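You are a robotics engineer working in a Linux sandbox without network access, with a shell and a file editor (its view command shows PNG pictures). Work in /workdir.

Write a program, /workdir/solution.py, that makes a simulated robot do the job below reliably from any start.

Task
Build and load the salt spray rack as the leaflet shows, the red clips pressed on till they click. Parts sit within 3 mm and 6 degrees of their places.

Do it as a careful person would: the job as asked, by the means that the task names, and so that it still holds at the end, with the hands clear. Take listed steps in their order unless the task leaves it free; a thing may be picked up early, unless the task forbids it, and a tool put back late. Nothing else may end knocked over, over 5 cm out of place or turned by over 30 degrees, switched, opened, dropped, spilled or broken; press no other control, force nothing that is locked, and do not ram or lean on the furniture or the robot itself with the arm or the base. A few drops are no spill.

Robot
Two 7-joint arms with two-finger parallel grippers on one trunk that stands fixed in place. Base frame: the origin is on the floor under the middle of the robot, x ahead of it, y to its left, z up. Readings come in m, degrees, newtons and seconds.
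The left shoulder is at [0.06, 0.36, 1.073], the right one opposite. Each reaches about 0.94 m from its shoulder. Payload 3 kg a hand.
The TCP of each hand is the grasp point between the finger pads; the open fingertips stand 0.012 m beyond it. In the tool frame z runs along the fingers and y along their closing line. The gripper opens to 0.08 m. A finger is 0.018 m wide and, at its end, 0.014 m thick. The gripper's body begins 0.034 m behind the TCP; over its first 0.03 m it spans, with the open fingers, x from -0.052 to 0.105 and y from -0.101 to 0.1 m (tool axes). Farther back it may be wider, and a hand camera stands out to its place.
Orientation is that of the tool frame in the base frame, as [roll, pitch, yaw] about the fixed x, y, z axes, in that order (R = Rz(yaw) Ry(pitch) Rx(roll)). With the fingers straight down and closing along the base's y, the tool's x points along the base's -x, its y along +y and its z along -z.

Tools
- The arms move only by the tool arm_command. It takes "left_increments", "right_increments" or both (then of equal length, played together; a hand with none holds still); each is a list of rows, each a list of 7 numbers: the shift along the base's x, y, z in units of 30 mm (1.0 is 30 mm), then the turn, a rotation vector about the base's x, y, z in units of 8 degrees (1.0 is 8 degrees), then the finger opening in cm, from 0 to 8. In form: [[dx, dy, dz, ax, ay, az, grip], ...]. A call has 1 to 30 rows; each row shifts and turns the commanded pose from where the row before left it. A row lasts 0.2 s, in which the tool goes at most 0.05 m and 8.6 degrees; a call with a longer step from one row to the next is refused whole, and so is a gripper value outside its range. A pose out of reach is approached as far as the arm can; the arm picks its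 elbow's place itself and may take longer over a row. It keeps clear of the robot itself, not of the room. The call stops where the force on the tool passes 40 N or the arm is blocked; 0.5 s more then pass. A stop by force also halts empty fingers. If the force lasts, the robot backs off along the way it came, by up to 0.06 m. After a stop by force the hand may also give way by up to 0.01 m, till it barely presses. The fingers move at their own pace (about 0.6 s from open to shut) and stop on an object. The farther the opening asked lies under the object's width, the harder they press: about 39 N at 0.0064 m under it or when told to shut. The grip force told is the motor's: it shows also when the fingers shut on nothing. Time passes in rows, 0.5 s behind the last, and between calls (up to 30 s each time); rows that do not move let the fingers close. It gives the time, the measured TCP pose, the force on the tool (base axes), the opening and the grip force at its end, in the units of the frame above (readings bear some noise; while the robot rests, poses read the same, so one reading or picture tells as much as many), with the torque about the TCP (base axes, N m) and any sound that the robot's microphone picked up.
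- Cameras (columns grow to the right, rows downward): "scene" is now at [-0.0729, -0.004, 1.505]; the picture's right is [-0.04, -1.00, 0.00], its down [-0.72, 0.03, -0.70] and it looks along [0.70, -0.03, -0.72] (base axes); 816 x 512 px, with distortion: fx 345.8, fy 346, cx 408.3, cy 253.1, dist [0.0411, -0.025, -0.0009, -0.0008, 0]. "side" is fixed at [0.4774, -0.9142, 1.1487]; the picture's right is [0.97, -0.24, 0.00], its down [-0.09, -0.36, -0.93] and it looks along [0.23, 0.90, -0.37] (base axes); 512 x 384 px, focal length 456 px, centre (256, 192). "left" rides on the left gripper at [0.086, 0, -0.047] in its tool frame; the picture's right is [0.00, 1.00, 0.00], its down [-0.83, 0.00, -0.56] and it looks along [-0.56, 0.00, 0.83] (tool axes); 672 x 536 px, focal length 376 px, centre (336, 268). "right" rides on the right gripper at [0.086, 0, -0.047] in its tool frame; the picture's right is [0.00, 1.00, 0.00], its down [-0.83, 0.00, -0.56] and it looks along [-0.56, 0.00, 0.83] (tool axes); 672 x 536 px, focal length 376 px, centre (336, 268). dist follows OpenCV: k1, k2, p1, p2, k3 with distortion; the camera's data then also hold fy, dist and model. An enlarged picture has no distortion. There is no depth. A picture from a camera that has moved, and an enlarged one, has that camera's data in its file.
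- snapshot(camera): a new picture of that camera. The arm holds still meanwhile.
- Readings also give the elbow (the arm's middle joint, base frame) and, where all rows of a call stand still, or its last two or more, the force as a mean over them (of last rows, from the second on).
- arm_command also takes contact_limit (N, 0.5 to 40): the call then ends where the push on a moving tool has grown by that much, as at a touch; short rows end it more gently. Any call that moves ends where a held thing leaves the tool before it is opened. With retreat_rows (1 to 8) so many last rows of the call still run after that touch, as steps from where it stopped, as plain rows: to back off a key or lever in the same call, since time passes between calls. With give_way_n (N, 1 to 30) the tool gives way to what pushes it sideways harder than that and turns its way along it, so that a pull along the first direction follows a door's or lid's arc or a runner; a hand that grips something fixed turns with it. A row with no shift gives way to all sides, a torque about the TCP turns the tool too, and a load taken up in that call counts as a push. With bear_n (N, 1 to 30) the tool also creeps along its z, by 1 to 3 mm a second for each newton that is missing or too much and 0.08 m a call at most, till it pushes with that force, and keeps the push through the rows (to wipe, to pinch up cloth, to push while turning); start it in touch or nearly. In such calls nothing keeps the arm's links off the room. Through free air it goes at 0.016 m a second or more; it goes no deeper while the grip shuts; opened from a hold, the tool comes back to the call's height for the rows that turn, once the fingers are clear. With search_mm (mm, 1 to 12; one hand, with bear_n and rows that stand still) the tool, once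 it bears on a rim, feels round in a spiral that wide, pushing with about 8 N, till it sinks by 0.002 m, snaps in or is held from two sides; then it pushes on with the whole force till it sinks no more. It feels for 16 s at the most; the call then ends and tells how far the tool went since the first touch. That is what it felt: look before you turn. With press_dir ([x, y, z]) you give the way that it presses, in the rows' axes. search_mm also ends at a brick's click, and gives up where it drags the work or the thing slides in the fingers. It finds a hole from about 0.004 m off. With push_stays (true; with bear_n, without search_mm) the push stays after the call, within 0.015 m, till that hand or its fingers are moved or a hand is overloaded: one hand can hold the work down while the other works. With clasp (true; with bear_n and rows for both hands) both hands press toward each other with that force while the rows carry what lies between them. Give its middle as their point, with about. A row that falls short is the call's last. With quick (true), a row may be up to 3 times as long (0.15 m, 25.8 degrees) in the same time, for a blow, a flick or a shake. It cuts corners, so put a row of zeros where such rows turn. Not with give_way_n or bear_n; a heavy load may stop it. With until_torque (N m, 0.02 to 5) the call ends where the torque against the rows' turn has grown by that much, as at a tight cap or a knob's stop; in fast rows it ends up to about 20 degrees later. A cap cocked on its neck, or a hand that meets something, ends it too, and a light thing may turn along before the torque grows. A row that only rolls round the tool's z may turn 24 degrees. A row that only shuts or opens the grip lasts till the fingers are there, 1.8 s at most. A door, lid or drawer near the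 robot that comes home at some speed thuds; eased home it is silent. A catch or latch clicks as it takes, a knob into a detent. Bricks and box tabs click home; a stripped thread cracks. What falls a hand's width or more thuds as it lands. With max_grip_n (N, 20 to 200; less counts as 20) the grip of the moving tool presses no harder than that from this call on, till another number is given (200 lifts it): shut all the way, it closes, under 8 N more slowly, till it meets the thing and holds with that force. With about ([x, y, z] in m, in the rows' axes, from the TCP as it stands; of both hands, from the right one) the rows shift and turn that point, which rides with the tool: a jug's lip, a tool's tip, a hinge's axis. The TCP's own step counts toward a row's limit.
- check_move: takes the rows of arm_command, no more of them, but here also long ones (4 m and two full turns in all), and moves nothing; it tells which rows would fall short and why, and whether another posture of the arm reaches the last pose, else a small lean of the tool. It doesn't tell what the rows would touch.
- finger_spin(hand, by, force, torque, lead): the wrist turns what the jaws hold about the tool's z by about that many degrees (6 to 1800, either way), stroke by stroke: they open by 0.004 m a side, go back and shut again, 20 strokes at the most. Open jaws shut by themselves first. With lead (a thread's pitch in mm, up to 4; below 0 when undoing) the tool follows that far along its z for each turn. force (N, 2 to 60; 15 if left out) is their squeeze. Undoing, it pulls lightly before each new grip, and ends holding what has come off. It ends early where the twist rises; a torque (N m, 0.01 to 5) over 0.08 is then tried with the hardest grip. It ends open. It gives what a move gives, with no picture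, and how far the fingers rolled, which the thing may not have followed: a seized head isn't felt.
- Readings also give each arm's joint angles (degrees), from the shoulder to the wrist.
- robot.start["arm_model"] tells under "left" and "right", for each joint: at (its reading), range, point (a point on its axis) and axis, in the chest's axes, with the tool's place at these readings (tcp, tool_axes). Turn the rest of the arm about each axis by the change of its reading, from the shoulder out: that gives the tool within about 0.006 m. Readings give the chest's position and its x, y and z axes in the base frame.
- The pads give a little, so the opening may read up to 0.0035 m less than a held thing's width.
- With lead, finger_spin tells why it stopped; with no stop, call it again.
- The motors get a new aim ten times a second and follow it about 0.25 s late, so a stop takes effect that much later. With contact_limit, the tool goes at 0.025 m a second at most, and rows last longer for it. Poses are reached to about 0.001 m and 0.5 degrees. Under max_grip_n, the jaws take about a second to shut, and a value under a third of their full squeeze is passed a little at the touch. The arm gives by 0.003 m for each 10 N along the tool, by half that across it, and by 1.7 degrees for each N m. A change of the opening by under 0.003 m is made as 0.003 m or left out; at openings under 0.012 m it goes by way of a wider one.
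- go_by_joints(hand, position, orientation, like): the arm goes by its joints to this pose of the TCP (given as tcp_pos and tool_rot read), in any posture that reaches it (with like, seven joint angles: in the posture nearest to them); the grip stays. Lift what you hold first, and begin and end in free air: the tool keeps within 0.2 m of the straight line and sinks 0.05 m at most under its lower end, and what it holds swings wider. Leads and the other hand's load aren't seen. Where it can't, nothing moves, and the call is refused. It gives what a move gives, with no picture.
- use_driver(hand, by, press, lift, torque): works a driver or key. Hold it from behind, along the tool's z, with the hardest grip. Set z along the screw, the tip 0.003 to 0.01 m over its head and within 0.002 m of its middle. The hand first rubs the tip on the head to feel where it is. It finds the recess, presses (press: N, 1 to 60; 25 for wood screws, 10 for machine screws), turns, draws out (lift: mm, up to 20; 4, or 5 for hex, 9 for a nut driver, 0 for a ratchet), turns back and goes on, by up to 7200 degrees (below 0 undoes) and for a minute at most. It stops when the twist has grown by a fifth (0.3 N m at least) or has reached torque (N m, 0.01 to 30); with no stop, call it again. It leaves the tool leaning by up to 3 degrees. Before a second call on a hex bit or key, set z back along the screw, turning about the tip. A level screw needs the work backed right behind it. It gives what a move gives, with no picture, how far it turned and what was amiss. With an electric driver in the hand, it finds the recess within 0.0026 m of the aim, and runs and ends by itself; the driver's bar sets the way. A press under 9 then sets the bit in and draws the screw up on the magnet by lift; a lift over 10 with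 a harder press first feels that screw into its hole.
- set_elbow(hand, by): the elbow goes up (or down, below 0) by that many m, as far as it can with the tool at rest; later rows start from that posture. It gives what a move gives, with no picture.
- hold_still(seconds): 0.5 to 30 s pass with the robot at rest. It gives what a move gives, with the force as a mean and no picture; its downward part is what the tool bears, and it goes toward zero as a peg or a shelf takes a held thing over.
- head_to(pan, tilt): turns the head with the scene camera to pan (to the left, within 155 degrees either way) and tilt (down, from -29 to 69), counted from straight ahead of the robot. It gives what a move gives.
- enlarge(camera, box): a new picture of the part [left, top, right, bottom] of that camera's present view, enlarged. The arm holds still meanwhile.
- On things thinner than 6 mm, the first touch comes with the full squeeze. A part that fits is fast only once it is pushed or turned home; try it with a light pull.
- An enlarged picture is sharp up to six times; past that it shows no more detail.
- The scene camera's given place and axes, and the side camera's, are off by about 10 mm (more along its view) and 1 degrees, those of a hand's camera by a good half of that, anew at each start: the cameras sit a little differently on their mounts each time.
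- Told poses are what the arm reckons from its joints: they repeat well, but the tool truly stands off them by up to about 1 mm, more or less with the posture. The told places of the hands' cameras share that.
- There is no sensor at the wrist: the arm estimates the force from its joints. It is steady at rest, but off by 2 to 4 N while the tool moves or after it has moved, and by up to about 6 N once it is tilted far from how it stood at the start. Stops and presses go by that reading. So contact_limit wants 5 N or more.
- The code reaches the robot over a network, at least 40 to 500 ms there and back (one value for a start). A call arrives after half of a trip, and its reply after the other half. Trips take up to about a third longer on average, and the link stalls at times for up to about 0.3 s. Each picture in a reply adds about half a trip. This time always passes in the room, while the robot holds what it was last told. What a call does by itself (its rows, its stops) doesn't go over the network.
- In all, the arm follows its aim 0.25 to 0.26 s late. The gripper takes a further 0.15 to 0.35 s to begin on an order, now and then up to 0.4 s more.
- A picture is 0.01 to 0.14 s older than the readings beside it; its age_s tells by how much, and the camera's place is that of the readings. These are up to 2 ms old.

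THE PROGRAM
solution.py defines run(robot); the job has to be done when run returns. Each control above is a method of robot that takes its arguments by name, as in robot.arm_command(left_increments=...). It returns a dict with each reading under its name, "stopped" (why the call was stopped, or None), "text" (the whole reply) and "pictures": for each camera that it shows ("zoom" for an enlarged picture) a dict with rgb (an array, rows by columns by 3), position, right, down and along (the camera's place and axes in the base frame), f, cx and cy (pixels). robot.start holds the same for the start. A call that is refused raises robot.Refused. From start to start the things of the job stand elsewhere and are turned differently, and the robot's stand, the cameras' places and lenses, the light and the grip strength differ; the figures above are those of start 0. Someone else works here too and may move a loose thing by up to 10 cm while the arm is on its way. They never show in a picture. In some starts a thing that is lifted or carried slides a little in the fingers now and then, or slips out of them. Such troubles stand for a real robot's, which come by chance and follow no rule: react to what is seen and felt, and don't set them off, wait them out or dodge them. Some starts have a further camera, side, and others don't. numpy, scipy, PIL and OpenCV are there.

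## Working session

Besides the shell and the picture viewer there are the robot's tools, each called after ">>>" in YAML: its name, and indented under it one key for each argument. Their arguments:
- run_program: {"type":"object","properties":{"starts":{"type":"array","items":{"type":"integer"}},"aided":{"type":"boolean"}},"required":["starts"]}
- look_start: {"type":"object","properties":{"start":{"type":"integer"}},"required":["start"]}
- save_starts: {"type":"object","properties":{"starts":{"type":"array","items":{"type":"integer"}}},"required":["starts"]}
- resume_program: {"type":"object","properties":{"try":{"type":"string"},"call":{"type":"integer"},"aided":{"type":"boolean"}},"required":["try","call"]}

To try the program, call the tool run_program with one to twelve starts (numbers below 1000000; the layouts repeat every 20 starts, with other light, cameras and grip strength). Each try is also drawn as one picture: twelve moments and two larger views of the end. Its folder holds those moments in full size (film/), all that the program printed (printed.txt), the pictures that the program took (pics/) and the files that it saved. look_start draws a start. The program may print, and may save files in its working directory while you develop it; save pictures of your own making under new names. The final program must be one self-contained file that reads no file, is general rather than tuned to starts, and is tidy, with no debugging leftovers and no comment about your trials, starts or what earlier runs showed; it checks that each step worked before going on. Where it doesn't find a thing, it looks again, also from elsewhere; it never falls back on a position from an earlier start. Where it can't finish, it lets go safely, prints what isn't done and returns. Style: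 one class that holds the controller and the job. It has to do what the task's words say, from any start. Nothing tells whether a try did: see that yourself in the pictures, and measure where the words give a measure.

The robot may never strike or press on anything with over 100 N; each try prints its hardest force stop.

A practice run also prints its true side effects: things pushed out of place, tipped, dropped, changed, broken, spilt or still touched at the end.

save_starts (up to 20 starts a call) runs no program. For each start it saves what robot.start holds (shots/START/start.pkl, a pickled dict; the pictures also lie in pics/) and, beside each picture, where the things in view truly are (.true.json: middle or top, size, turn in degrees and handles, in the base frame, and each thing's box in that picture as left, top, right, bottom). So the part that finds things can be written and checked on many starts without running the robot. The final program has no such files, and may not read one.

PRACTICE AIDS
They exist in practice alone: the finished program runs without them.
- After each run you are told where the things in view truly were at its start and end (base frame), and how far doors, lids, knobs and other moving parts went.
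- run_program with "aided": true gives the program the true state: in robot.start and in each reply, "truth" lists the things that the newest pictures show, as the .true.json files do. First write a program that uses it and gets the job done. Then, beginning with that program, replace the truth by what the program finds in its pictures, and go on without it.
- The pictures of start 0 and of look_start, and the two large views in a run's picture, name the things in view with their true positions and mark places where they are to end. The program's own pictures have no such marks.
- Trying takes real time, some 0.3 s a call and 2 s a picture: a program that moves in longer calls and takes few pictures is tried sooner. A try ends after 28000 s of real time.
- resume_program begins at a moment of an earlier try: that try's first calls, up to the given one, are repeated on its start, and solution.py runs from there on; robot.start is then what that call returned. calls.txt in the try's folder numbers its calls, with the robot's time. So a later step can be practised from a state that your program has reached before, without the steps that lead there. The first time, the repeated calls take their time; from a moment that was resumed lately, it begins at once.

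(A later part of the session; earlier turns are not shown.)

```bash
cd /workdir; wc -l src/*.py dev/*.py; cat src/a_geom.py src/b_shapes.py
```

```text
   185 src/a_geom.py
    97 src/b_shapes.py
   183 src/c_vision.py
    64 src/d_arm.py
    64 src/e_relief.py
   136 src/f_search.py
   101 src/g_kinds.py
   175 src/h_plan.py
   564 src/k_robot.py
    20 dev/ba.py
     4 dev/build.py
    14 dev/ld.py
    39 dev/lib0.py
     9 dev/m1.py
    21 dev/m2.py
    19 dev/m3.py
    25 dev/m4.py
    10 dev/m5.py
    12 dev/mont.py
    53 dev/off.py
    23 dev/ov.py
    33 dev/p1.py
    20 dev/p2.py
    93 dev/stage1.py
    16 dev/t1.py
     9 dev/t10.py
    39 dev/t11.py
    11 dev/t12.py
    21 dev/t13.py
    27 dev/t14.py
    11 dev/t15.py
    43 dev/t16.py
    24 dev/t17.py
    13 dev/t18.py
    16 dev/t2.py
    16 dev/t3.py
    28 dev/t4.py
    42 dev/t5.py
     6 dev/t6.py
    11 dev/t7.py
    21 dev/t8.py
    19 dev/t9.py
    73 dev/tail_dev.py
    16 dev/tail_survey.py
    57 dev/util.py
     6 dev/v1.py
    13 dev/v2.py
  2502 total
"""Builds and loads the salt spray rack as its leaflet shows.

Every part is known by its shape. The hand cameras find each part and measure its pose by fitting
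the shape's edges to the pictures. A planner picks the hand and the grip that can take the part
from where it lies to its place; where no single grip can, it puts the part down in between.
"""
from itertools import chain, islice, product
from types import SimpleNamespace as Record

import cv2
import numpy as np
from scipy import ndimage
from scipy.optimize import linear_sum_assignment
from scipy.spatial import ConvexHull
from scipy.spatial.transform import Rotation

MM = 0.001
DEG = np.pi / 180
X, Y, Z = np.eye(3)
HANDS = ("left", "right")


# ---------------------------------------------------------------------------------------------
# Poses: 4 x 4 matrices, single or stacked
# ---------------------------------------------------------------------------------------------

def pose(at=(0, 0, 0), axes=np.eye(3)):
    at, axes = np.asarray(at, float), np.asarray(axes, float)
    out = np.zeros(np.broadcast_shapes(at.shape[:-1], axes.shape[:-2]) + (4, 4))
    out[..., :3, :3], out[..., :3, 3], out[..., 3, 3] = axes, at, 1
    return out


def turn(axis, degrees):
    """The pose turned about an axis through the origin."""
    spin = np.asarray(axis) * np.asarray(degrees)[..., None] * DEG
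    return pose(axes=Rotation.from_rotvec(spin.reshape(-1, 3)).as_matrix().reshape(*spin.shape, 3))


def inverse(a):
    back = np.swapaxes(a[..., :3, :3], -1, -2)
    return pose(-(back @ a[..., :3, 3:])[..., 0], back)


def carry(a, points):
    """Points of a pose's own frame, in the outer frame."""
    points = np.asarray(points, float)
    shift = a[..., :3, 3] if points.ndim == 1 else a[..., None, :3, 3]
    return points @ np.swapaxes(a[..., :3, :3], -1, -2) + shift


def nudged(a, step):
    """A pose shifted by step[:3] and turned about its origin by step[3:], in the outer axes."""
    return pose(a[:3, 3] + step[:3], Rotation.from_rotvec(step[3:]).as_matrix() @ a[:3, :3])


def between(a, b):
    """The step that nudges pose a into pose b."""
    spin = Rotation.from_matrix(b[..., :3, :3] @ np.swapaxes(a[..., :3, :3], -1, -2)).as_rotvec()
    return np.concatenate([b[..., :3, 3] - a[..., :3, 3], spin], -1)


def norm(v):
    return np.linalg.norm(v, axis=-1)


def unit(v):
    return v / np.maximum(norm(v), 1e-12)[..., None]


# ---------------------------------------------------------------------------------------------
# Shapes: unions of convex pieces, given in mm
# ---------------------------------------------------------------------------------------------

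def box(x, y, z):
    """Corners of a box; each side is a (low, high) pair, or one size about zero."""
    sides = [(-s / 2, s / 2) if np.isscalar(s) else s for s in (x, y, z)]
    return np.array(list(product(*sides)), float)


def lathe(profile, sides=32, at=(0, 0)):
    """Corners of a body turned about z from (radius, z) pairs."""
    a = (np.arange(sides) + 0.0) * 2 * np.pi / sides
    return np.array([(at[0] + r * c, at[1] + r * s, z) for r, z in profile
                     for c, s in zip(np.cos(a), np.sin(a))])


def outline(corners, facing):
    """A closed line drawn on a face: the rim of a hole or of a label."""
    corners = np.asarray(corners, float) * MM
    return [(a, b, facing, facing) for a, b in zip(corners, np.roll(corners, -1, 0))]


def convex_piece(corners):
    points = np.asarray(corners, float) * MM
    hull = ConvexHull(points)
    edges = []
    for i, face in enumerate(hull.simplices):
        for k, j in enumerate(hull.neighbors[i]):
            n1, n2 = hull.equations[i, :3], hull.equations[j, :3]
            if i < j and n1 @ n2 < 0.9999:
                edges.append((*points[np.delete(face, k)], n1, n2))
    planes = np.unique(hull.equations.round(7), axis=0)
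    return Record(normals=planes[:, :3], offsets=planes[:, 3], edges=edges, faces=points[hull.simplices],
                  low=points.min(0), high=points.max(0))


def depth_outside(pieces, points, reach):
    """How far points lie outside some convex pieces (below zero: inside), up to reach."""
    out = np.full(len(points), reach)
    for piece in pieces:
        near = np.flatnonzero(((points > piece.low - reach) & (points < piece.high + reach)).all(1))
        out[near] = np.minimum(out[near], (points[near] @ piece.normals.T + piece.offsets).max(1))
    return out


def edge_points(lines, pieces, step):
    """Points along those lines that are not buried in some pieces, with the faces beside them."""
    rows = []
    for a, b, n1, n2 in lines:
        count = max(1, round(norm(b - a) / (step * MM)))
        rows += [(a + (b - a) * (i + 0.5) / count, unit(b - a), n1, n2) for i in range(count)]
    at, along, n1, n2 = np.array(rows).transpose(1, 0, 2)
    bend = (n1 * n2).sum(1)
    across = unit(n1 - bend[:, None] * n2), unit(n2 - bend[:, None] * n1)
    probes = n1 - across[1], n2 - across[0], n1 + across[1], n2 + across[0]
    bare = np.all([depth_outside(pieces, at + 0.1 * MM * p, MM) > 0 for p in probes], 0)
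    return Record(at=at[bare], along=along[bare], n1=n1[bare], n2=n2[bare],
                  sharp=((bend < 0.85) | (bend > 0.99995))[bare])


def shape(solids, lines=(), step=2):
    """A shape with its convex pieces, points along its edges and points on its skin."""
    pieces = [convex_piece(s) for s in solids]
    edges = edge_points([e for p in pieces for e in p.edges] + list(lines), pieces, step)
    faces = np.concatenate([p.faces for p in pieces])
    area = norm(np.cross(faces[:, 1] - faces[:, 0], faces[:, 2] - faces[:, 0])) / 2
    random = np.random.default_rng(0)
    chosen = random.choice(len(faces), 600, p=area / area.sum())
    skin = np.einsum("nk,nkd->nd", random.dirichlet((1, 1, 1), len(chosen)), faces[chosen])
    skin = skin[depth_outside(pieces, skin, MM) > -0.01 * MM]
    corners = np.concatenate(solids) * MM
    return Record(pieces=pieces, edges=edges, skin=skin, corners=corners[ConvexHull(corners).vertices],
                  low=corners.min(0), high=corners.max(0), step=step * MM)


def lowest(form, where):
    return carry(where, form.corners)[..., 2].min(-1)


def middle_of(thing):
    return carry(thing.pose, (thing.shape.low + thing.shape.high) / 2)


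def gaps(points, things, reach):
    """How far each point stays from the nearest of some things, up to reach."""
    flat = points.reshape(-1, 3)
    out = np.full(len(flat), reach)
    for thing in things:
        ends = carry(thing.pose, thing.shape.corners)
        near = np.flatnonzero(((flat > ends.min(0) - reach) & (flat < ends.max(0) + reach)).all(1))
        if len(near):
            local = carry(inverse(thing.pose), flat[near])
            out[near] = np.minimum(out[near], depth_outside(thing.shape.pieces, local, reach))
    return out.reshape(points.shape[:-1])


def hidden(points, eye, things, grow):
    """Which points have one of the things, grown a little, between them and the eye."""
    out = np.zeros(len(points), bool)
    for thing in things:
        back = inverse(thing.pose)
        local, origin = carry(back, points), carry(back, eye)
        rays = unit(local - origin)
        for piece in thing.shape.pieces:
            middle = (piece.low + piece.high) / 2 - origin
            radius = norm(piece.high - piece.low) / 2 + 2 * abs(grow)
            near = np.flatnonzero(~out & (middle @ middle - (rays @ middle) ** 2 < radius ** 2))
            if len(near):
                a = local[near] @ piece.normals.T + piece.offsets - grow
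                b = piece.normals @ origin + piece.offsets - grow
                t = a / np.where(a == b, 1e-12, a - b)
                enter, leave = np.where(a >= b, t, 0).max(1), np.where(a < b, t, 1).min(1)
                out[near] = enter < leave
    return out


# ---------------------------------------------------------------------------------------------
# The things of the job. Each part's origin is its lowest point on its axis when it is in place.
# ---------------------------------------------------------------------------------------------

def socket(length, width, depth, wall, lead, where):
    """The four walls of a slot that runs along x; their tops slope down to both sides."""
    section = [(0, -4), (0, depth), (lead, depth + lead), (wall - lead, depth + lead), (wall, depth), (wall, -4)]
    walls = []
    for s in (-1, 1):
        walls.append([(e * (length / 2 + wall), s * (width / 2 + d), z) for d, z in section for e in (-1, 1)])
        walls.append([(s * (length / 2 + d), e * (width / 2 + lead), z) for d, z in section for e in (-1, 1)])
    return [carry(where, np.array(w) * MM) / MM for w in walls]


def flat_rectangle(x, y, z):
    return [(x[0], y[0], z), (x[1], y[0], z), (x[1], y[1], z), (x[0], y[1], z)]


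def at_mm(x, y, z):
    return pose(np.array([x, y, z]) * MM)


PLATE = 14
CHEEK_SEATS = [at_mm(28, y, PLATE) for y in (85, -85)]
PANEL_SEAT = at_mm(-70, -55, PLATE) @ turn(Y, 20)
COLLECTOR_SEAT = at_mm(-60, 70, PLATE)
NOTCH, HOLE_PITCH = 26, 50

BASE = shape([box(180, 230, (0, PLATE)), lathe([(20.5, PLATE), (20.5, PLATE + 15)], at=(-60, 70))]
             + [w for seat in CHEEK_SEATS for w in socket(90.8, 8.8, 15, 7.2, 2, seat)]
             + socket(50.8, 2.6, 19, 4.6, 1.3, PANEL_SEAT @ turn(Z, 90)),
             outline(lathe([(16.5, PLATE + 15)], at=(-60, 70)), Z)
             + [line for y in (-50, 0, 50)
                for line in outline(flat_rectangle((-32, -20), (y - 20, y + 20), PLATE + 1), Z)], step=4)

FRAME_BOARD = shape([box(260, 220, (0, 8))]
                    + [box((-117, -13), (y - 11, y + 11), (8, 21)) for y in (20, 85)]
                    + [box((x - 5, x + 5), (-100, -30), (8, 22)) for x in (-100, -40)]
                    + [box((22, 126), (y - 5, y + 5), (8, 18)) for y in (-55, 55)], step=4)

HOLDERS = [(x, y) for x in (-95, -35) for y in (-70, 0, 70)] + [(90, 0)]
SPECIMEN_BOARD = shape([box(260, 220, (0, 8)), box((28, 42), (-100, -36), (8, 24))]
                       + [lathe([(14, 8), (14, 32)], 20, at) for at in HOLDERS],
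                       [line for at in HOLDERS for line in outline(lathe([(6.2, 32)], 12, at), Z)], step=4)


def upright_slab(section, thickness):
    return np.array([(x, y, z) for x, z in section for y in (-thickness / 2, thickness / 2)])


CHEEK = shape([box(90, 8, (0, 63)),
               upright_slab([(-17.5, 0), (17.5, 0), (17.5, 73), (15.5, 75), (-15.5, 75), (-17.5, 73)], 8)]
              + [upright_slab([(34.5 * s, 0), (45 * s, 0), (45 * s, 75), (36.5 * s, 75), (34.5 * s, 73)], 8)
                 for s in (-1, 1)])

BAR = shape([box(26, 160, (0, 12)), box(16, 200, (0, 12)), box(26, (90, 100), (0, 12)), box(26, (-100, -90), (0, 12))],
            [line for y in (-HOLE_PITCH, 0, HOLE_PITCH) for z, facing in ((12, Z), (0, -Z))
             for line in outline(lathe([(6.7, z)], 18, (0, y)), facing)])

CLIP = shape([box(85.6, 15.6, (9.2, 19.8)), box(22, (4.3, 7.8), (0, 10)), box(22, (-7.8, -4.3), (0, 10))], step=1.5)

BOLT = shape([lathe([(4.8, 0), (5.9, 1.5), (5.9, 46)], 24), lathe([(10.39, 45), (10.39, 51.6), (9.4, 52.5)], 6)],
             step=1.5)

PANEL = shape([box(2, 50, (0, 70))])

COLLECTOR = shape([lathe([(16, 0), (16, 60)])], outline(lathe([(12.4, 60)]), Z))

FUNNEL = shape([lathe([(5, 0), (5, 26)], 24), lathe([(5, 25), (28, 53), (28, 63)])], outline(lathe([(26.5, 63)]), Z))

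LEAFLET = shape([carry(turn(Y, 30), box((0, 4), 420, (3, 302))), box((0, 195), 420, (0, 3))], step=10)
TUB = shape([box(300, y, (0, 76)) for y in ((104, 108), (-108, -104))]
            + [box(x, 216, (0, 76)) for x in ((146, 150), (-150, -146))]
            + [lathe([(90, 70), (40, 140)], 16)], step=10)
RAG = shape([lathe([(85, 0), (75, 35), (40, 65)], 16)], step=10)

# The gripper in its tool frame. A finger is given for a shut gripper, on the side of +y.
FINGER = shape([box(18, (0, 14.5), (-6, 12)),
                np.r_[box(18, (8, 16), (-6, -6)), box(21, (11, 27), (-36, -21))]], step=4)
PALM = shape([box(43, 205, (-105, -34)), box((-52, -20), 36, (-84, -42)), box((72, 112), 32, (-86, -45)),
              np.r_[box((20, 20), 12, (-98, -84)), box((80, 80), 12, (-78, -64))],
              lathe([(46, -295), (46, -100)], 12), box(110, 175, (-148, -105))], step=10)
CAMERA = at_mm(85.8, 0, -47.5) @ turn(Y, -34.2) @ turn(Z, 90)
DOWN = turn(Y, 180)

# Edges of the wide open fingers' pads, which a hand's camera sees in every picture.
PAD_LINES = [((8.7, 0, -5), (8.7, 0, -0.5)), ((8.7, 1, -6), (8.7, 8.4, -6)), ((8.7, 9.4, -5), (8.7, 9.4, 7)),
             ((7.7, 1.5, 10), (7.7, 12, 10)), ((-8.7, 1, -6), (-8.7, 7.5, -6)), ((8.7, 14.5, -5), (8.7, 14.5, 7)),
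             ((-8.7, 0, -5), (-8.7, 0, -0.5)), ((7.7, 8.5, -6), (-7.7, 8.5, -6))]
OPEN_PADS = Record(pieces=[], edges=edge_points(
    [(*(np.add(ends, 40 * Y) * (1, side, 1) * MM), X, X) for ends in PAD_LINES for side in (-1, 1)], [], 1))


def finger_poses(opening):
    return [turn(Z, a) @ pose(Y * opening / 2) for a in (0, 180)]
```

```bash
cd /workdir; cat src/c_vision.py src/g_kinds.py
```

```text
# ---------------------------------------------------------------------------------------------
# Pictures: fitting the edges of a shape
# ---------------------------------------------------------------------------------------------

def make_view(picture, lens):
    """A picture with its camera's pose and the strength of its edges in every direction."""
    axes = np.array([picture["right"], picture["down"], picture["along"]]).T
    told = pose(picture["position"], Rotation.from_matrix(axes).as_matrix())
    rgb = cv2.GaussianBlur(picture["rgb"].astype(np.float32), (0, 0), 1.0)
    light = np.log(rgb + 40)
    gx, gy = (cv2.Sobel(light, cv2.CV_32F, *d, scale=1 / 8) for d in ((1, 0), (0, 1)))
    slant = np.dstack([(gx * gx - gy * gy).sum(2), 2 * (gx * gy).sum(2)])
    noise = np.sqrt(np.percentile(norm(slant[::3, ::3]), 40))
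    return Record(rgb=rgb, slant=slant, faint=max(0.008, 3 * noise), fingers=[],
                  told=told, lens=lens, sway=Record(pose=np.eye(4)), camera=told @ lens.pose, f=picture["f"],
                  centre=np.array([picture["cx"], picture["cy"]]) - 0.5, size=np.array(rgb.shape[1::-1]))


def project(view, points):
    """Pixels and depths of points."""
    local = (points - view.camera[:3, 3]) @ view.camera[:3, :3]
    depth = np.maximum(local[..., 2], 0.01)
    return local[..., :2] / depth[..., None] * view.f + view.centre, depth


def in_frame(view, pixels, border=3):
    return ((pixels > border) & (pixels < view.size - 1 - border)).all(-1)


def sample(image, pixels):
    """Values of an image at a two-dimensional array of pixels; zero outside."""
    return cv2.remap(image, pixels.astype(np.float32), None, cv2.INTER_LINEAR)


def pick(image, pixels):
    """Values of an image at any array of pixels; zero outside."""
    flat = pixels.reshape(-1, 2)
    values = sample(image, np.resize(flat, (len(flat) // 2000 + 1, 2000, 2)))
    return values.reshape(-1, *image.shape[2:])[:len(flat)].reshape(pixels.shape[:-1] + image.shape[2:])


def seen_edges(view, form, where, others=()):
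    """The points on the edges of a shape that a view shows, with their normals in the picture."""
    edges, eye = form.edges, view.camera[:3, 3]
    sight = unit(carry(inverse(where), eye) - edges.at)
    c1, c2 = (sight * edges.n1).sum(1), (sight * edges.n2).sum(1)
    rim = c1 * c2 < 0
    keep = np.flatnonzero((rim | edges.sharp & (np.maximum(c1, c2) > 0.15))
                          & (np.abs((sight * edges.along).sum(1)) < 0.95))
    points = carry(where, edges.at[keep])
    show = in_frame(view, project(view, points)[0])
    show &= ~hidden(points, eye, [Record(shape=form, pose=where)], -0.03 * MM)
    show &= ~hidden(points, eye, others, 0.3 * MM) & ~hidden(points, eye, view.fingers, 1.2 * MM)
    keep, points = keep[show], points[show]
    pixels, depth = project(view, points)
    along = unit(project(view, points + 0.1 * MM * edges.along[keep] @ where[:3, :3].T)[0] - pixels)
    return Record(at=edges.at[keep], pixels=pixels, normal=along[:, ::-1] * (1, -1),
                  scale=view.f / depth, rim=rim[keep])


def find_edges(view, seen, reach):
    """For each point, the strongest edges across it within reach: offsets in pixels, and trust."""
    span = int(np.clip(reach * seen.scale.mean(), 4, 90))
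    steps = np.arange(-span, span + 1)
    nx, ny = seen.normal.T[:, :, None]
    line = seen.pixels[:, None] + steps[:, None] * seen.normal[:, None]
    side = (seen.normal[:, ::-1] * (1, -1))[:, None]
    slant = np.mean([sample(view.slant, line + k * side) for k in (-2, 0, 2)], 0)
    power = np.sqrt(np.maximum(slant[..., 0] * (nx * nx - ny * ny) + slant[..., 1] * 2 * nx * ny, 0))
    before, here, after = power[:, :-2], power[:, 1:-1], power[:, 2:]
    peaks = np.where((here >= before) & (here > after) & (here > view.faint), here, 0)
    best = np.argsort(-peaks, 1)[:, :5]
    before, here, after, peaks = (np.take_along_axis(a, best, 1) for a in (before, here, after, peaks))
    offsets = steps[1:-1][best] + (after - before) / np.maximum(4 * here - 2 * before - 2 * after, 1e-9)
    return np.where(peaks > 0, offsets, 1e3), peaks / (peaks + 4 * view.faint)


def edge_terms(view, seen, found, where, blur):
    """Residuals of a shape's edge points, their weights, and how they follow a shift of the points."""
    offsets, trust = found
    points = carry(where, seen.at)
    pixels, depth = project(view, points)
    misses = offsets - ((pixels - seen.pixels) * seen.normal).sum(1)[:, None]
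    sigma = np.maximum(blur * seen.scale, 0.8)
    votes = trust * np.exp(-0.5 * (misses / sigma[:, None]) ** 2)
    best = votes.argmax(1)[:, None]
    miss, vote = (np.take_along_axis(a, best, 1)[:, 0] for a in (misses, votes))
    pull = np.c_[seen.normal * view.f, -((pixels - view.centre) * seen.normal).sum(1)] / depth[:, None]
    return points, miss, vote / (votes.sum(1) + 0.15) / sigma ** 2, pull @ view.camera[:3, :3].T


def fit(views, form, start, reach, others=(), slack=None, about=None):
    """The pose near start at which a shape's edges best meet those of the views.

    slack holds the expected errors of start, as a shift and a turn in the frame about, or in its
    own. Returns the pose and the share of the visible edges that the pictures confirm."""
    slack = np.repeat([2 * reach, 0.3], 3) if slack is None else np.asarray(slack)
    about, lever = start if about is None else about, np.eye(6)
    lever[:3, 3:] = np.cross(np.eye(3), start[:3, 3] - about[:3, 3])
    hold = np.kron(np.eye(2), about[:3, :3].T) @ lever / slack[:, None]
    where = start
    while True:
        looks = [(v, seen_edges(v, form, where, others)) for v in views]
        looks = [(v, s, find_edges(v, s, reach)) for v, s in looks if len(s.at) > 5]
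        if not looks:
            return start, 0.0
        for blur in reach * np.array([0.6, 0.5, 0.4, 0.3, 0.25]):
            matrix, vector = hold.T @ hold, hold.T @ hold @ between(where, start)
            for view, seen, found in looks:
                points, miss, weight, pull = edge_terms(view, seen, found, where, blur)
                slope = np.c_[pull, np.cross(points - where[:3, 3], pull)]
                weight = weight * min(1, 40 / len(weight))
                matrix += slope.T @ (slope * weight[:, None])
                vector += slope.T @ (miss * weight)
            where = nudged(where, np.linalg.solve(matrix, vector))
        if reach < 1.5 * MM:
            return where, support(views, form, where, others)
        reach *= 0.55


def support(views, form, where, others=()):
    """The share of a shape's visible edges that have an edge of the picture right beside them."""
    hits, count = 0, 0
    for view in views:
        seen = seen_edges(view, form, where, others)
        if len(seen.at) > 5:
            offsets, _ = find_edges(view, seen, 1.5 * MM)
            weight = np.where(seen.rim, 1, 0.4)
            hits += weight @ (np.abs(offsets).min(1) < np.maximum(0.7 * MM * seen.scale, 1.2))
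            count += weight.sum()
    return hits / (count + 10)


def adjust(views, things, reaches, pad_views=()):
    """Moves some level things, the cameras on their mounts and each single view a little,
    till the things' edges meet those of the views and the pads' edges those of the pad views."""
    pads = Record(shape=OPEN_PADS, pose=np.eye(4))
    pairs = [(v, t, [o for o in things if o is not t]) for v, t in product(views, things)
             if norm(v.told[:3, 3] - t.pose[:3, 3]) < 0.6] + [(v, pads, []) for v in pad_views]
    unknowns = {id(t): (t, t.pose, (0.05, 0.05, 0.01, 1e-4, 1e-4, 0.3)) for t in things}
    for view in views:
        unknowns[id(view.lens)] = view.lens, np.eye(4), np.repeat([6 * MM, 0.7 * DEG], 3)
        unknowns[id(view.sway)] = view.sway, np.eye(4), np.repeat([0.6 * MM, 0.1 * DEG], 3)
    slots = {key: 6 * i + np.arange(6) for i, key in enumerate(unknowns)}
    hold = np.concatenate([slack for _, _, slack in unknowns.values()]) ** -2
    for reach in np.array(reaches) * MM:
        looks = [(v, t, seen_edges(v, t.shape, t.pose, others)) for v, t, others in pairs]
        looks = [(v, t, s, find_edges(v, s, reach)) for v, t, s in looks if len(s.at) > 5]
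        for blur in reach * np.array([0.6, 0.45, 0.35, 0.25]):
            matrix = np.diag(hold)
            vector = hold * np.concatenate([between(u.pose, start) for u, start, _ in unknowns.values()])
            for view, thing, seen, found in looks:
                points, miss, weight, pull = edge_terms(view, seen, found, thing.pose, blur / (4 if thing is pads else 1))
                by_thing = np.c_[pull, np.cross(points - thing.pose[:3, 3], pull)]
                by_camera = -np.c_[pull @ view.told[:3, :3], np.cross(points - view.camera[:3, 3], pull) @ view.told[:3, :3]]
                moved = [(u, s) for u, s in ((thing, by_thing), (view.lens, by_camera), (view.sway, by_camera)) if id(u) in slots]
                columns, slope = np.concatenate([slots[id(u)] for u, _ in moved]), np.hstack([s for _, s in moved])
                weight = weight * min(1, 40 / len(weight))
                matrix[np.ix_(columns, columns)] += slope.T @ (slope * weight[:, None])
                vector[columns] += slope.T @ (miss * weight)
            for (unknown, _, _), step in zip(unknowns.values(), np.linalg.solve(matrix, vector).reshape(-1, 6)):
                unknown.pose = nudged(unknown.pose, step)
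            for view in [*views, *pad_views]:
                view.camera = view.told @ view.lens.pose @ view.sway.pose


def pad_view(views):
    """What one camera's views with the fingers wide open have in common, in the tool's frame.
    Shifts the camera on its mount to where the pads fit it best."""
    lens = views[0].lens
    view = Record(**{**vars(views[0]), "slant": np.median([v.slant for v in views], 0), "fingers": [],
                     "told": CAMERA, "camera": CAMERA @ lens.pose, "sway": Record(pose=np.eye(4))})
    seen = seen_edges(view, OPEN_PADS, np.eye(4))
    shifts = np.mgrid[-5:5:0.4, -3:3:0.3, -6:6:0.4].reshape(3, -1).T * MM
    nx, ny = seen.normal[::2].T
    slant = pick(view.slant, project(view, seen.at[::2] - shifts[:, None])[0])
    power = np.sqrt(np.maximum(slant[..., 0] * (nx * nx - ny * ny) + slant[..., 1] * 2 * nx * ny, 0))
    lens.pose = pose(shifts[(power / (power + 0.05)).mean(1).argmax()] @ CAMERA[:3, :3]) @ lens.pose
    for each in [view, *views]:
        each.camera = each.told @ lens.pose @ each.sway.pose
    return view


# ---------------------------------------------------------------------------------------------
# Kinds of things: how they look, how they can lie, how they can be held, and where they belong
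# ---------------------------------------------------------------------------------------------

PAD = pose(3 * MM * Z)
UPRIGHT = np.eye(4)[None]


def pinches(closing, toward, width, spots, leans, cost=0):
    """Grips that close along one axis of a part and come from another, leaning by some degrees.
    The pads' foremost corner gets to one of the spots. Each is a tool pose, a width and a cost."""
    square = pose(axes=np.array([np.cross(closing, toward), closing, toward]).T)
    return [(pose((np.array(spot) - toward * 9 * (np.cos(lean * DEG) + abs(np.sin(lean * DEG)))) * MM)
             @ square @ turn(Y, lean) @ inverse(PAD), width * MM, cost) for spot in spots for lean in leans]


def half_turns(height):
    return np.r_[UPRIGHT, at_mm(0, 0, height / 2) @ turn(np.eye(3), 180) @ at_mm(0, 0, -height / 2)]


def fixture(name, form, colour, sure, blocks_view=True):
    """A thing that stays where it is. sure: the likeness from which on a find is not in doubt."""
    return Record(name=name, shape=form, colour=colour, count=1, rests=UPRIGHT, fixture=True, sure=sure,
                  blocks_view=blocks_view)


def part(name, form, colour, count, twins, grips, rests, depth, host=None, drop=1.5, squeeze=200,
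         gives=((0, 0),), lookalikes=()):
    """twins: the turns that leave it looking the same. rests: the ways it can lie, each with the
    cost of putting it down so. depth: how far it goes into its seat. host: the kind of part that
    the seat is in. drop: how far it may slide down there by itself. squeeze: the hardest grip it
    takes. gives: by how many degrees a grip may be rolled and swung, as the part yields to it."""
    tools, widths, costs = map(np.array, zip(*grips))
    return Record(name=name, shape=form, colour=colour, count=count, fixture=False, blocks_view=True,
                  twins=twins, grips=Record(tools=tools, widths=widths, costs=costs),
                  rests=np.array([r for r, _ in rests]), rest_costs=[c for _, c in rests],
                  depth=depth * MM, host=host, drop=drop * MM, squeeze=squeeze,
                  gives=np.array(gives), lookalikes=lookalikes)


def bolt(finish, colour):
    on_shank = [grip for x, y, _ in np.swapaxes(turn(Z, range(0, 60, 10))[:, :3, :3], 1, 2)
                for grip in pinches(y, x, 11.8, [4.5 * x + 29 * Z], range(-60, 61, 10), 2)]
    return part(finish + " bolt", BOLT, colour, 2, turn(Z, np.arange(0, 360, 60)),
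                pinches(Y, -Z, 18, [(0, 0, 42)], range(-50, 51, 5)) + on_shank,
                [(np.eye(4), 3), (turn(X, 86), 1), (turn(X, 180), np.inf)], 45, BARS, drop=34,
                gives=[give for give in YIELDS if not give[0]])


TENS = range(-60, 61, 10)
YIELDS = list(product((0, -4, 4, -8, 8, -12, 12), (0, -15, 15, -30, 30, -45, 45)))
TWOFOLD, ROUND = turn(Z, [0, 180]), turn(Z, np.arange(0, 360, 15))

RACK_BASE = fixture("base", BASE, "grey", 1, blocks_view=False)
BOARDS = [fixture("specimen board", SPECIMEN_BOARD, "wood", 1.33, blocks_view=False),
          fixture("frame board", FRAME_BOARD, "wood", 1.13, blocks_view=False)]
CLUTTER = [fixture("leaflet", LEAFLET, "cream", 1.26), fixture("tub", TUB, "cream", 1.03),
           fixture("rag", RAG, "yellow", 0.9)]

CHEEKS = part("cheek", CHEEK, "blue", 2, TWOFOLD,
              pinches(Y, -Z, 8, [(0, 0, 46)], TENS) + pinches(Y, -Z, 8, [(-30, 0, 40), (30, 0, 40)], TENS, 1),
              [(np.eye(4), 3), (turn(X, 90), np.inf)], 17, lookalikes=[at_mm(0, 0, 6), at_mm(0, 0, -6)])
BARS = part("bar", BAR, "white", 2, half_turns(12),
            [grip for y in (0, -25, 25, -45, 45, -68, 68, -94, 94)
             for grip in pinches(X, -Z, 26, [(0, y, 1.5)], range(-50, 51, 10), (y / 45) ** 2 + 8 * (abs(y) > 80))],
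            [(np.eye(4), 0), (turn(Y, 90), np.inf)], 12, CHEEKS, drop=5, gives=YIELDS,
            lookalikes=[at_mm(0, y, 0) for y in (-20, -10, 10, 20)])
CLIPS = part("clip", CLIP, "red", 2, TWOFOLD,
             pinches(Y, -Z, 15.6, [(0, 0, 4)], range(-60, 61, 5))
             + pinches(Y, -Z, 15.6, [(-8, 0, 4), (8, 0, 4)], (-45, -40, 40, 45), 0.5)
             + pinches(Y, -Z, 15.6, [(-27, 0, 10.5), (27, 0, 10.5)], TENS, 5)
             + pinches(Y, Z, 15.6, [(x, 0, 18.3) for x in (-27, 0, 27)], TENS)
             + pinches(Y, Z, 15.6, [(0, 0, 12), (0, 0, 7)], (-20, 0, 20), 2)
             + [grip for closing in (Z, -Z) for y, cost in ((6.3, 0), (1, 2))
                for grip in pinches(closing, Y, 10.6, [(-27, y, 14.5), (27, y, 14.5)], TENS, cost)],
             [(np.eye(4), 1), (turn(X, 90), 0), (turn(X, 180), 0), (turn(Y, 90), 2)], 9.2, CHEEKS, gives=YIELDS)
ZINC, YELLOW, BLACK = bolt("zinc", "grey"), bolt("yellow", "yellow"), bolt("black", "black")
PANELS = part("panel", PANEL, "mirror", 1, half_turns(70), pinches(Y, -Z, 50, [(0, 0, 47)], TENS),
              [(np.eye(4), np.inf), (turn(Y, 90), np.inf)], 20.5, squeeze=20)
COLLECTORS = part("collector", COLLECTOR, "cream", 1, ROUND, pinches(Y, -Z, 32, [(0, 0, 37)], range(-130, 131, 10)),
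                  [(np.eye(4), 0), (turn(X, 90), 4)], 15, squeeze=20, lookalikes=[half_turns(60)[1]])
FUNNELS = part("funnel", FUNNEL, "orange", 1, ROUND, pinches(Y, -Z, 56, [(0, 0, 47)], range(-130, 131, 10)),
               [(np.eye(4), 4), (turn(X, 67), 2), (turn(X, 180), np.inf)], 34.7, COLLECTORS, squeeze=20)
FRAME_PARTS = [CHEEKS, BARS, CLIPS]
PARTS = FRAME_PARTS + [FUNNELS, PANELS, COLLECTORS, YELLOW, BLACK, ZINC]

# The leaflet's steps: for each, the kinds of part and their seats on the base.
BAR_SEATS = [at_mm(28 + x, 0, PLATE + 63) for x in (NOTCH, -NOTCH)]
STEPS = [[(CHEEKS, seat) for seat in CHEEK_SEATS[::-1]],
         [(BARS, seat) for seat in BAR_SEATS],
         [(CLIPS, seat @ at_mm(0, 0, 75 - 9.2)) for seat in CHEEK_SEATS[::-1]],
         [(kind, seat @ at_mm(0, y * HOLE_PITCH, 12 - 45))
          for seat in BAR_SEATS for kind, y in ((ZINC, 1), (YELLOW, 0), (BLACK, -1))],
         [(PANELS, PANEL_SEAT)],
         [(COLLECTORS, COLLECTOR_SEAT)],
         [(FUNNELS, COLLECTOR_SEAT @ at_mm(0, 0, 60 - 34.7))]]

# Where the boards keep their parts.
HOMES = [(CHEEKS, FRAME_BOARD, at_mm(-65, y, 8)) for y in (20, 85)] + [(PANELS, SPECIMEN_BOARD, at_mm(35, -68, 8))]
```

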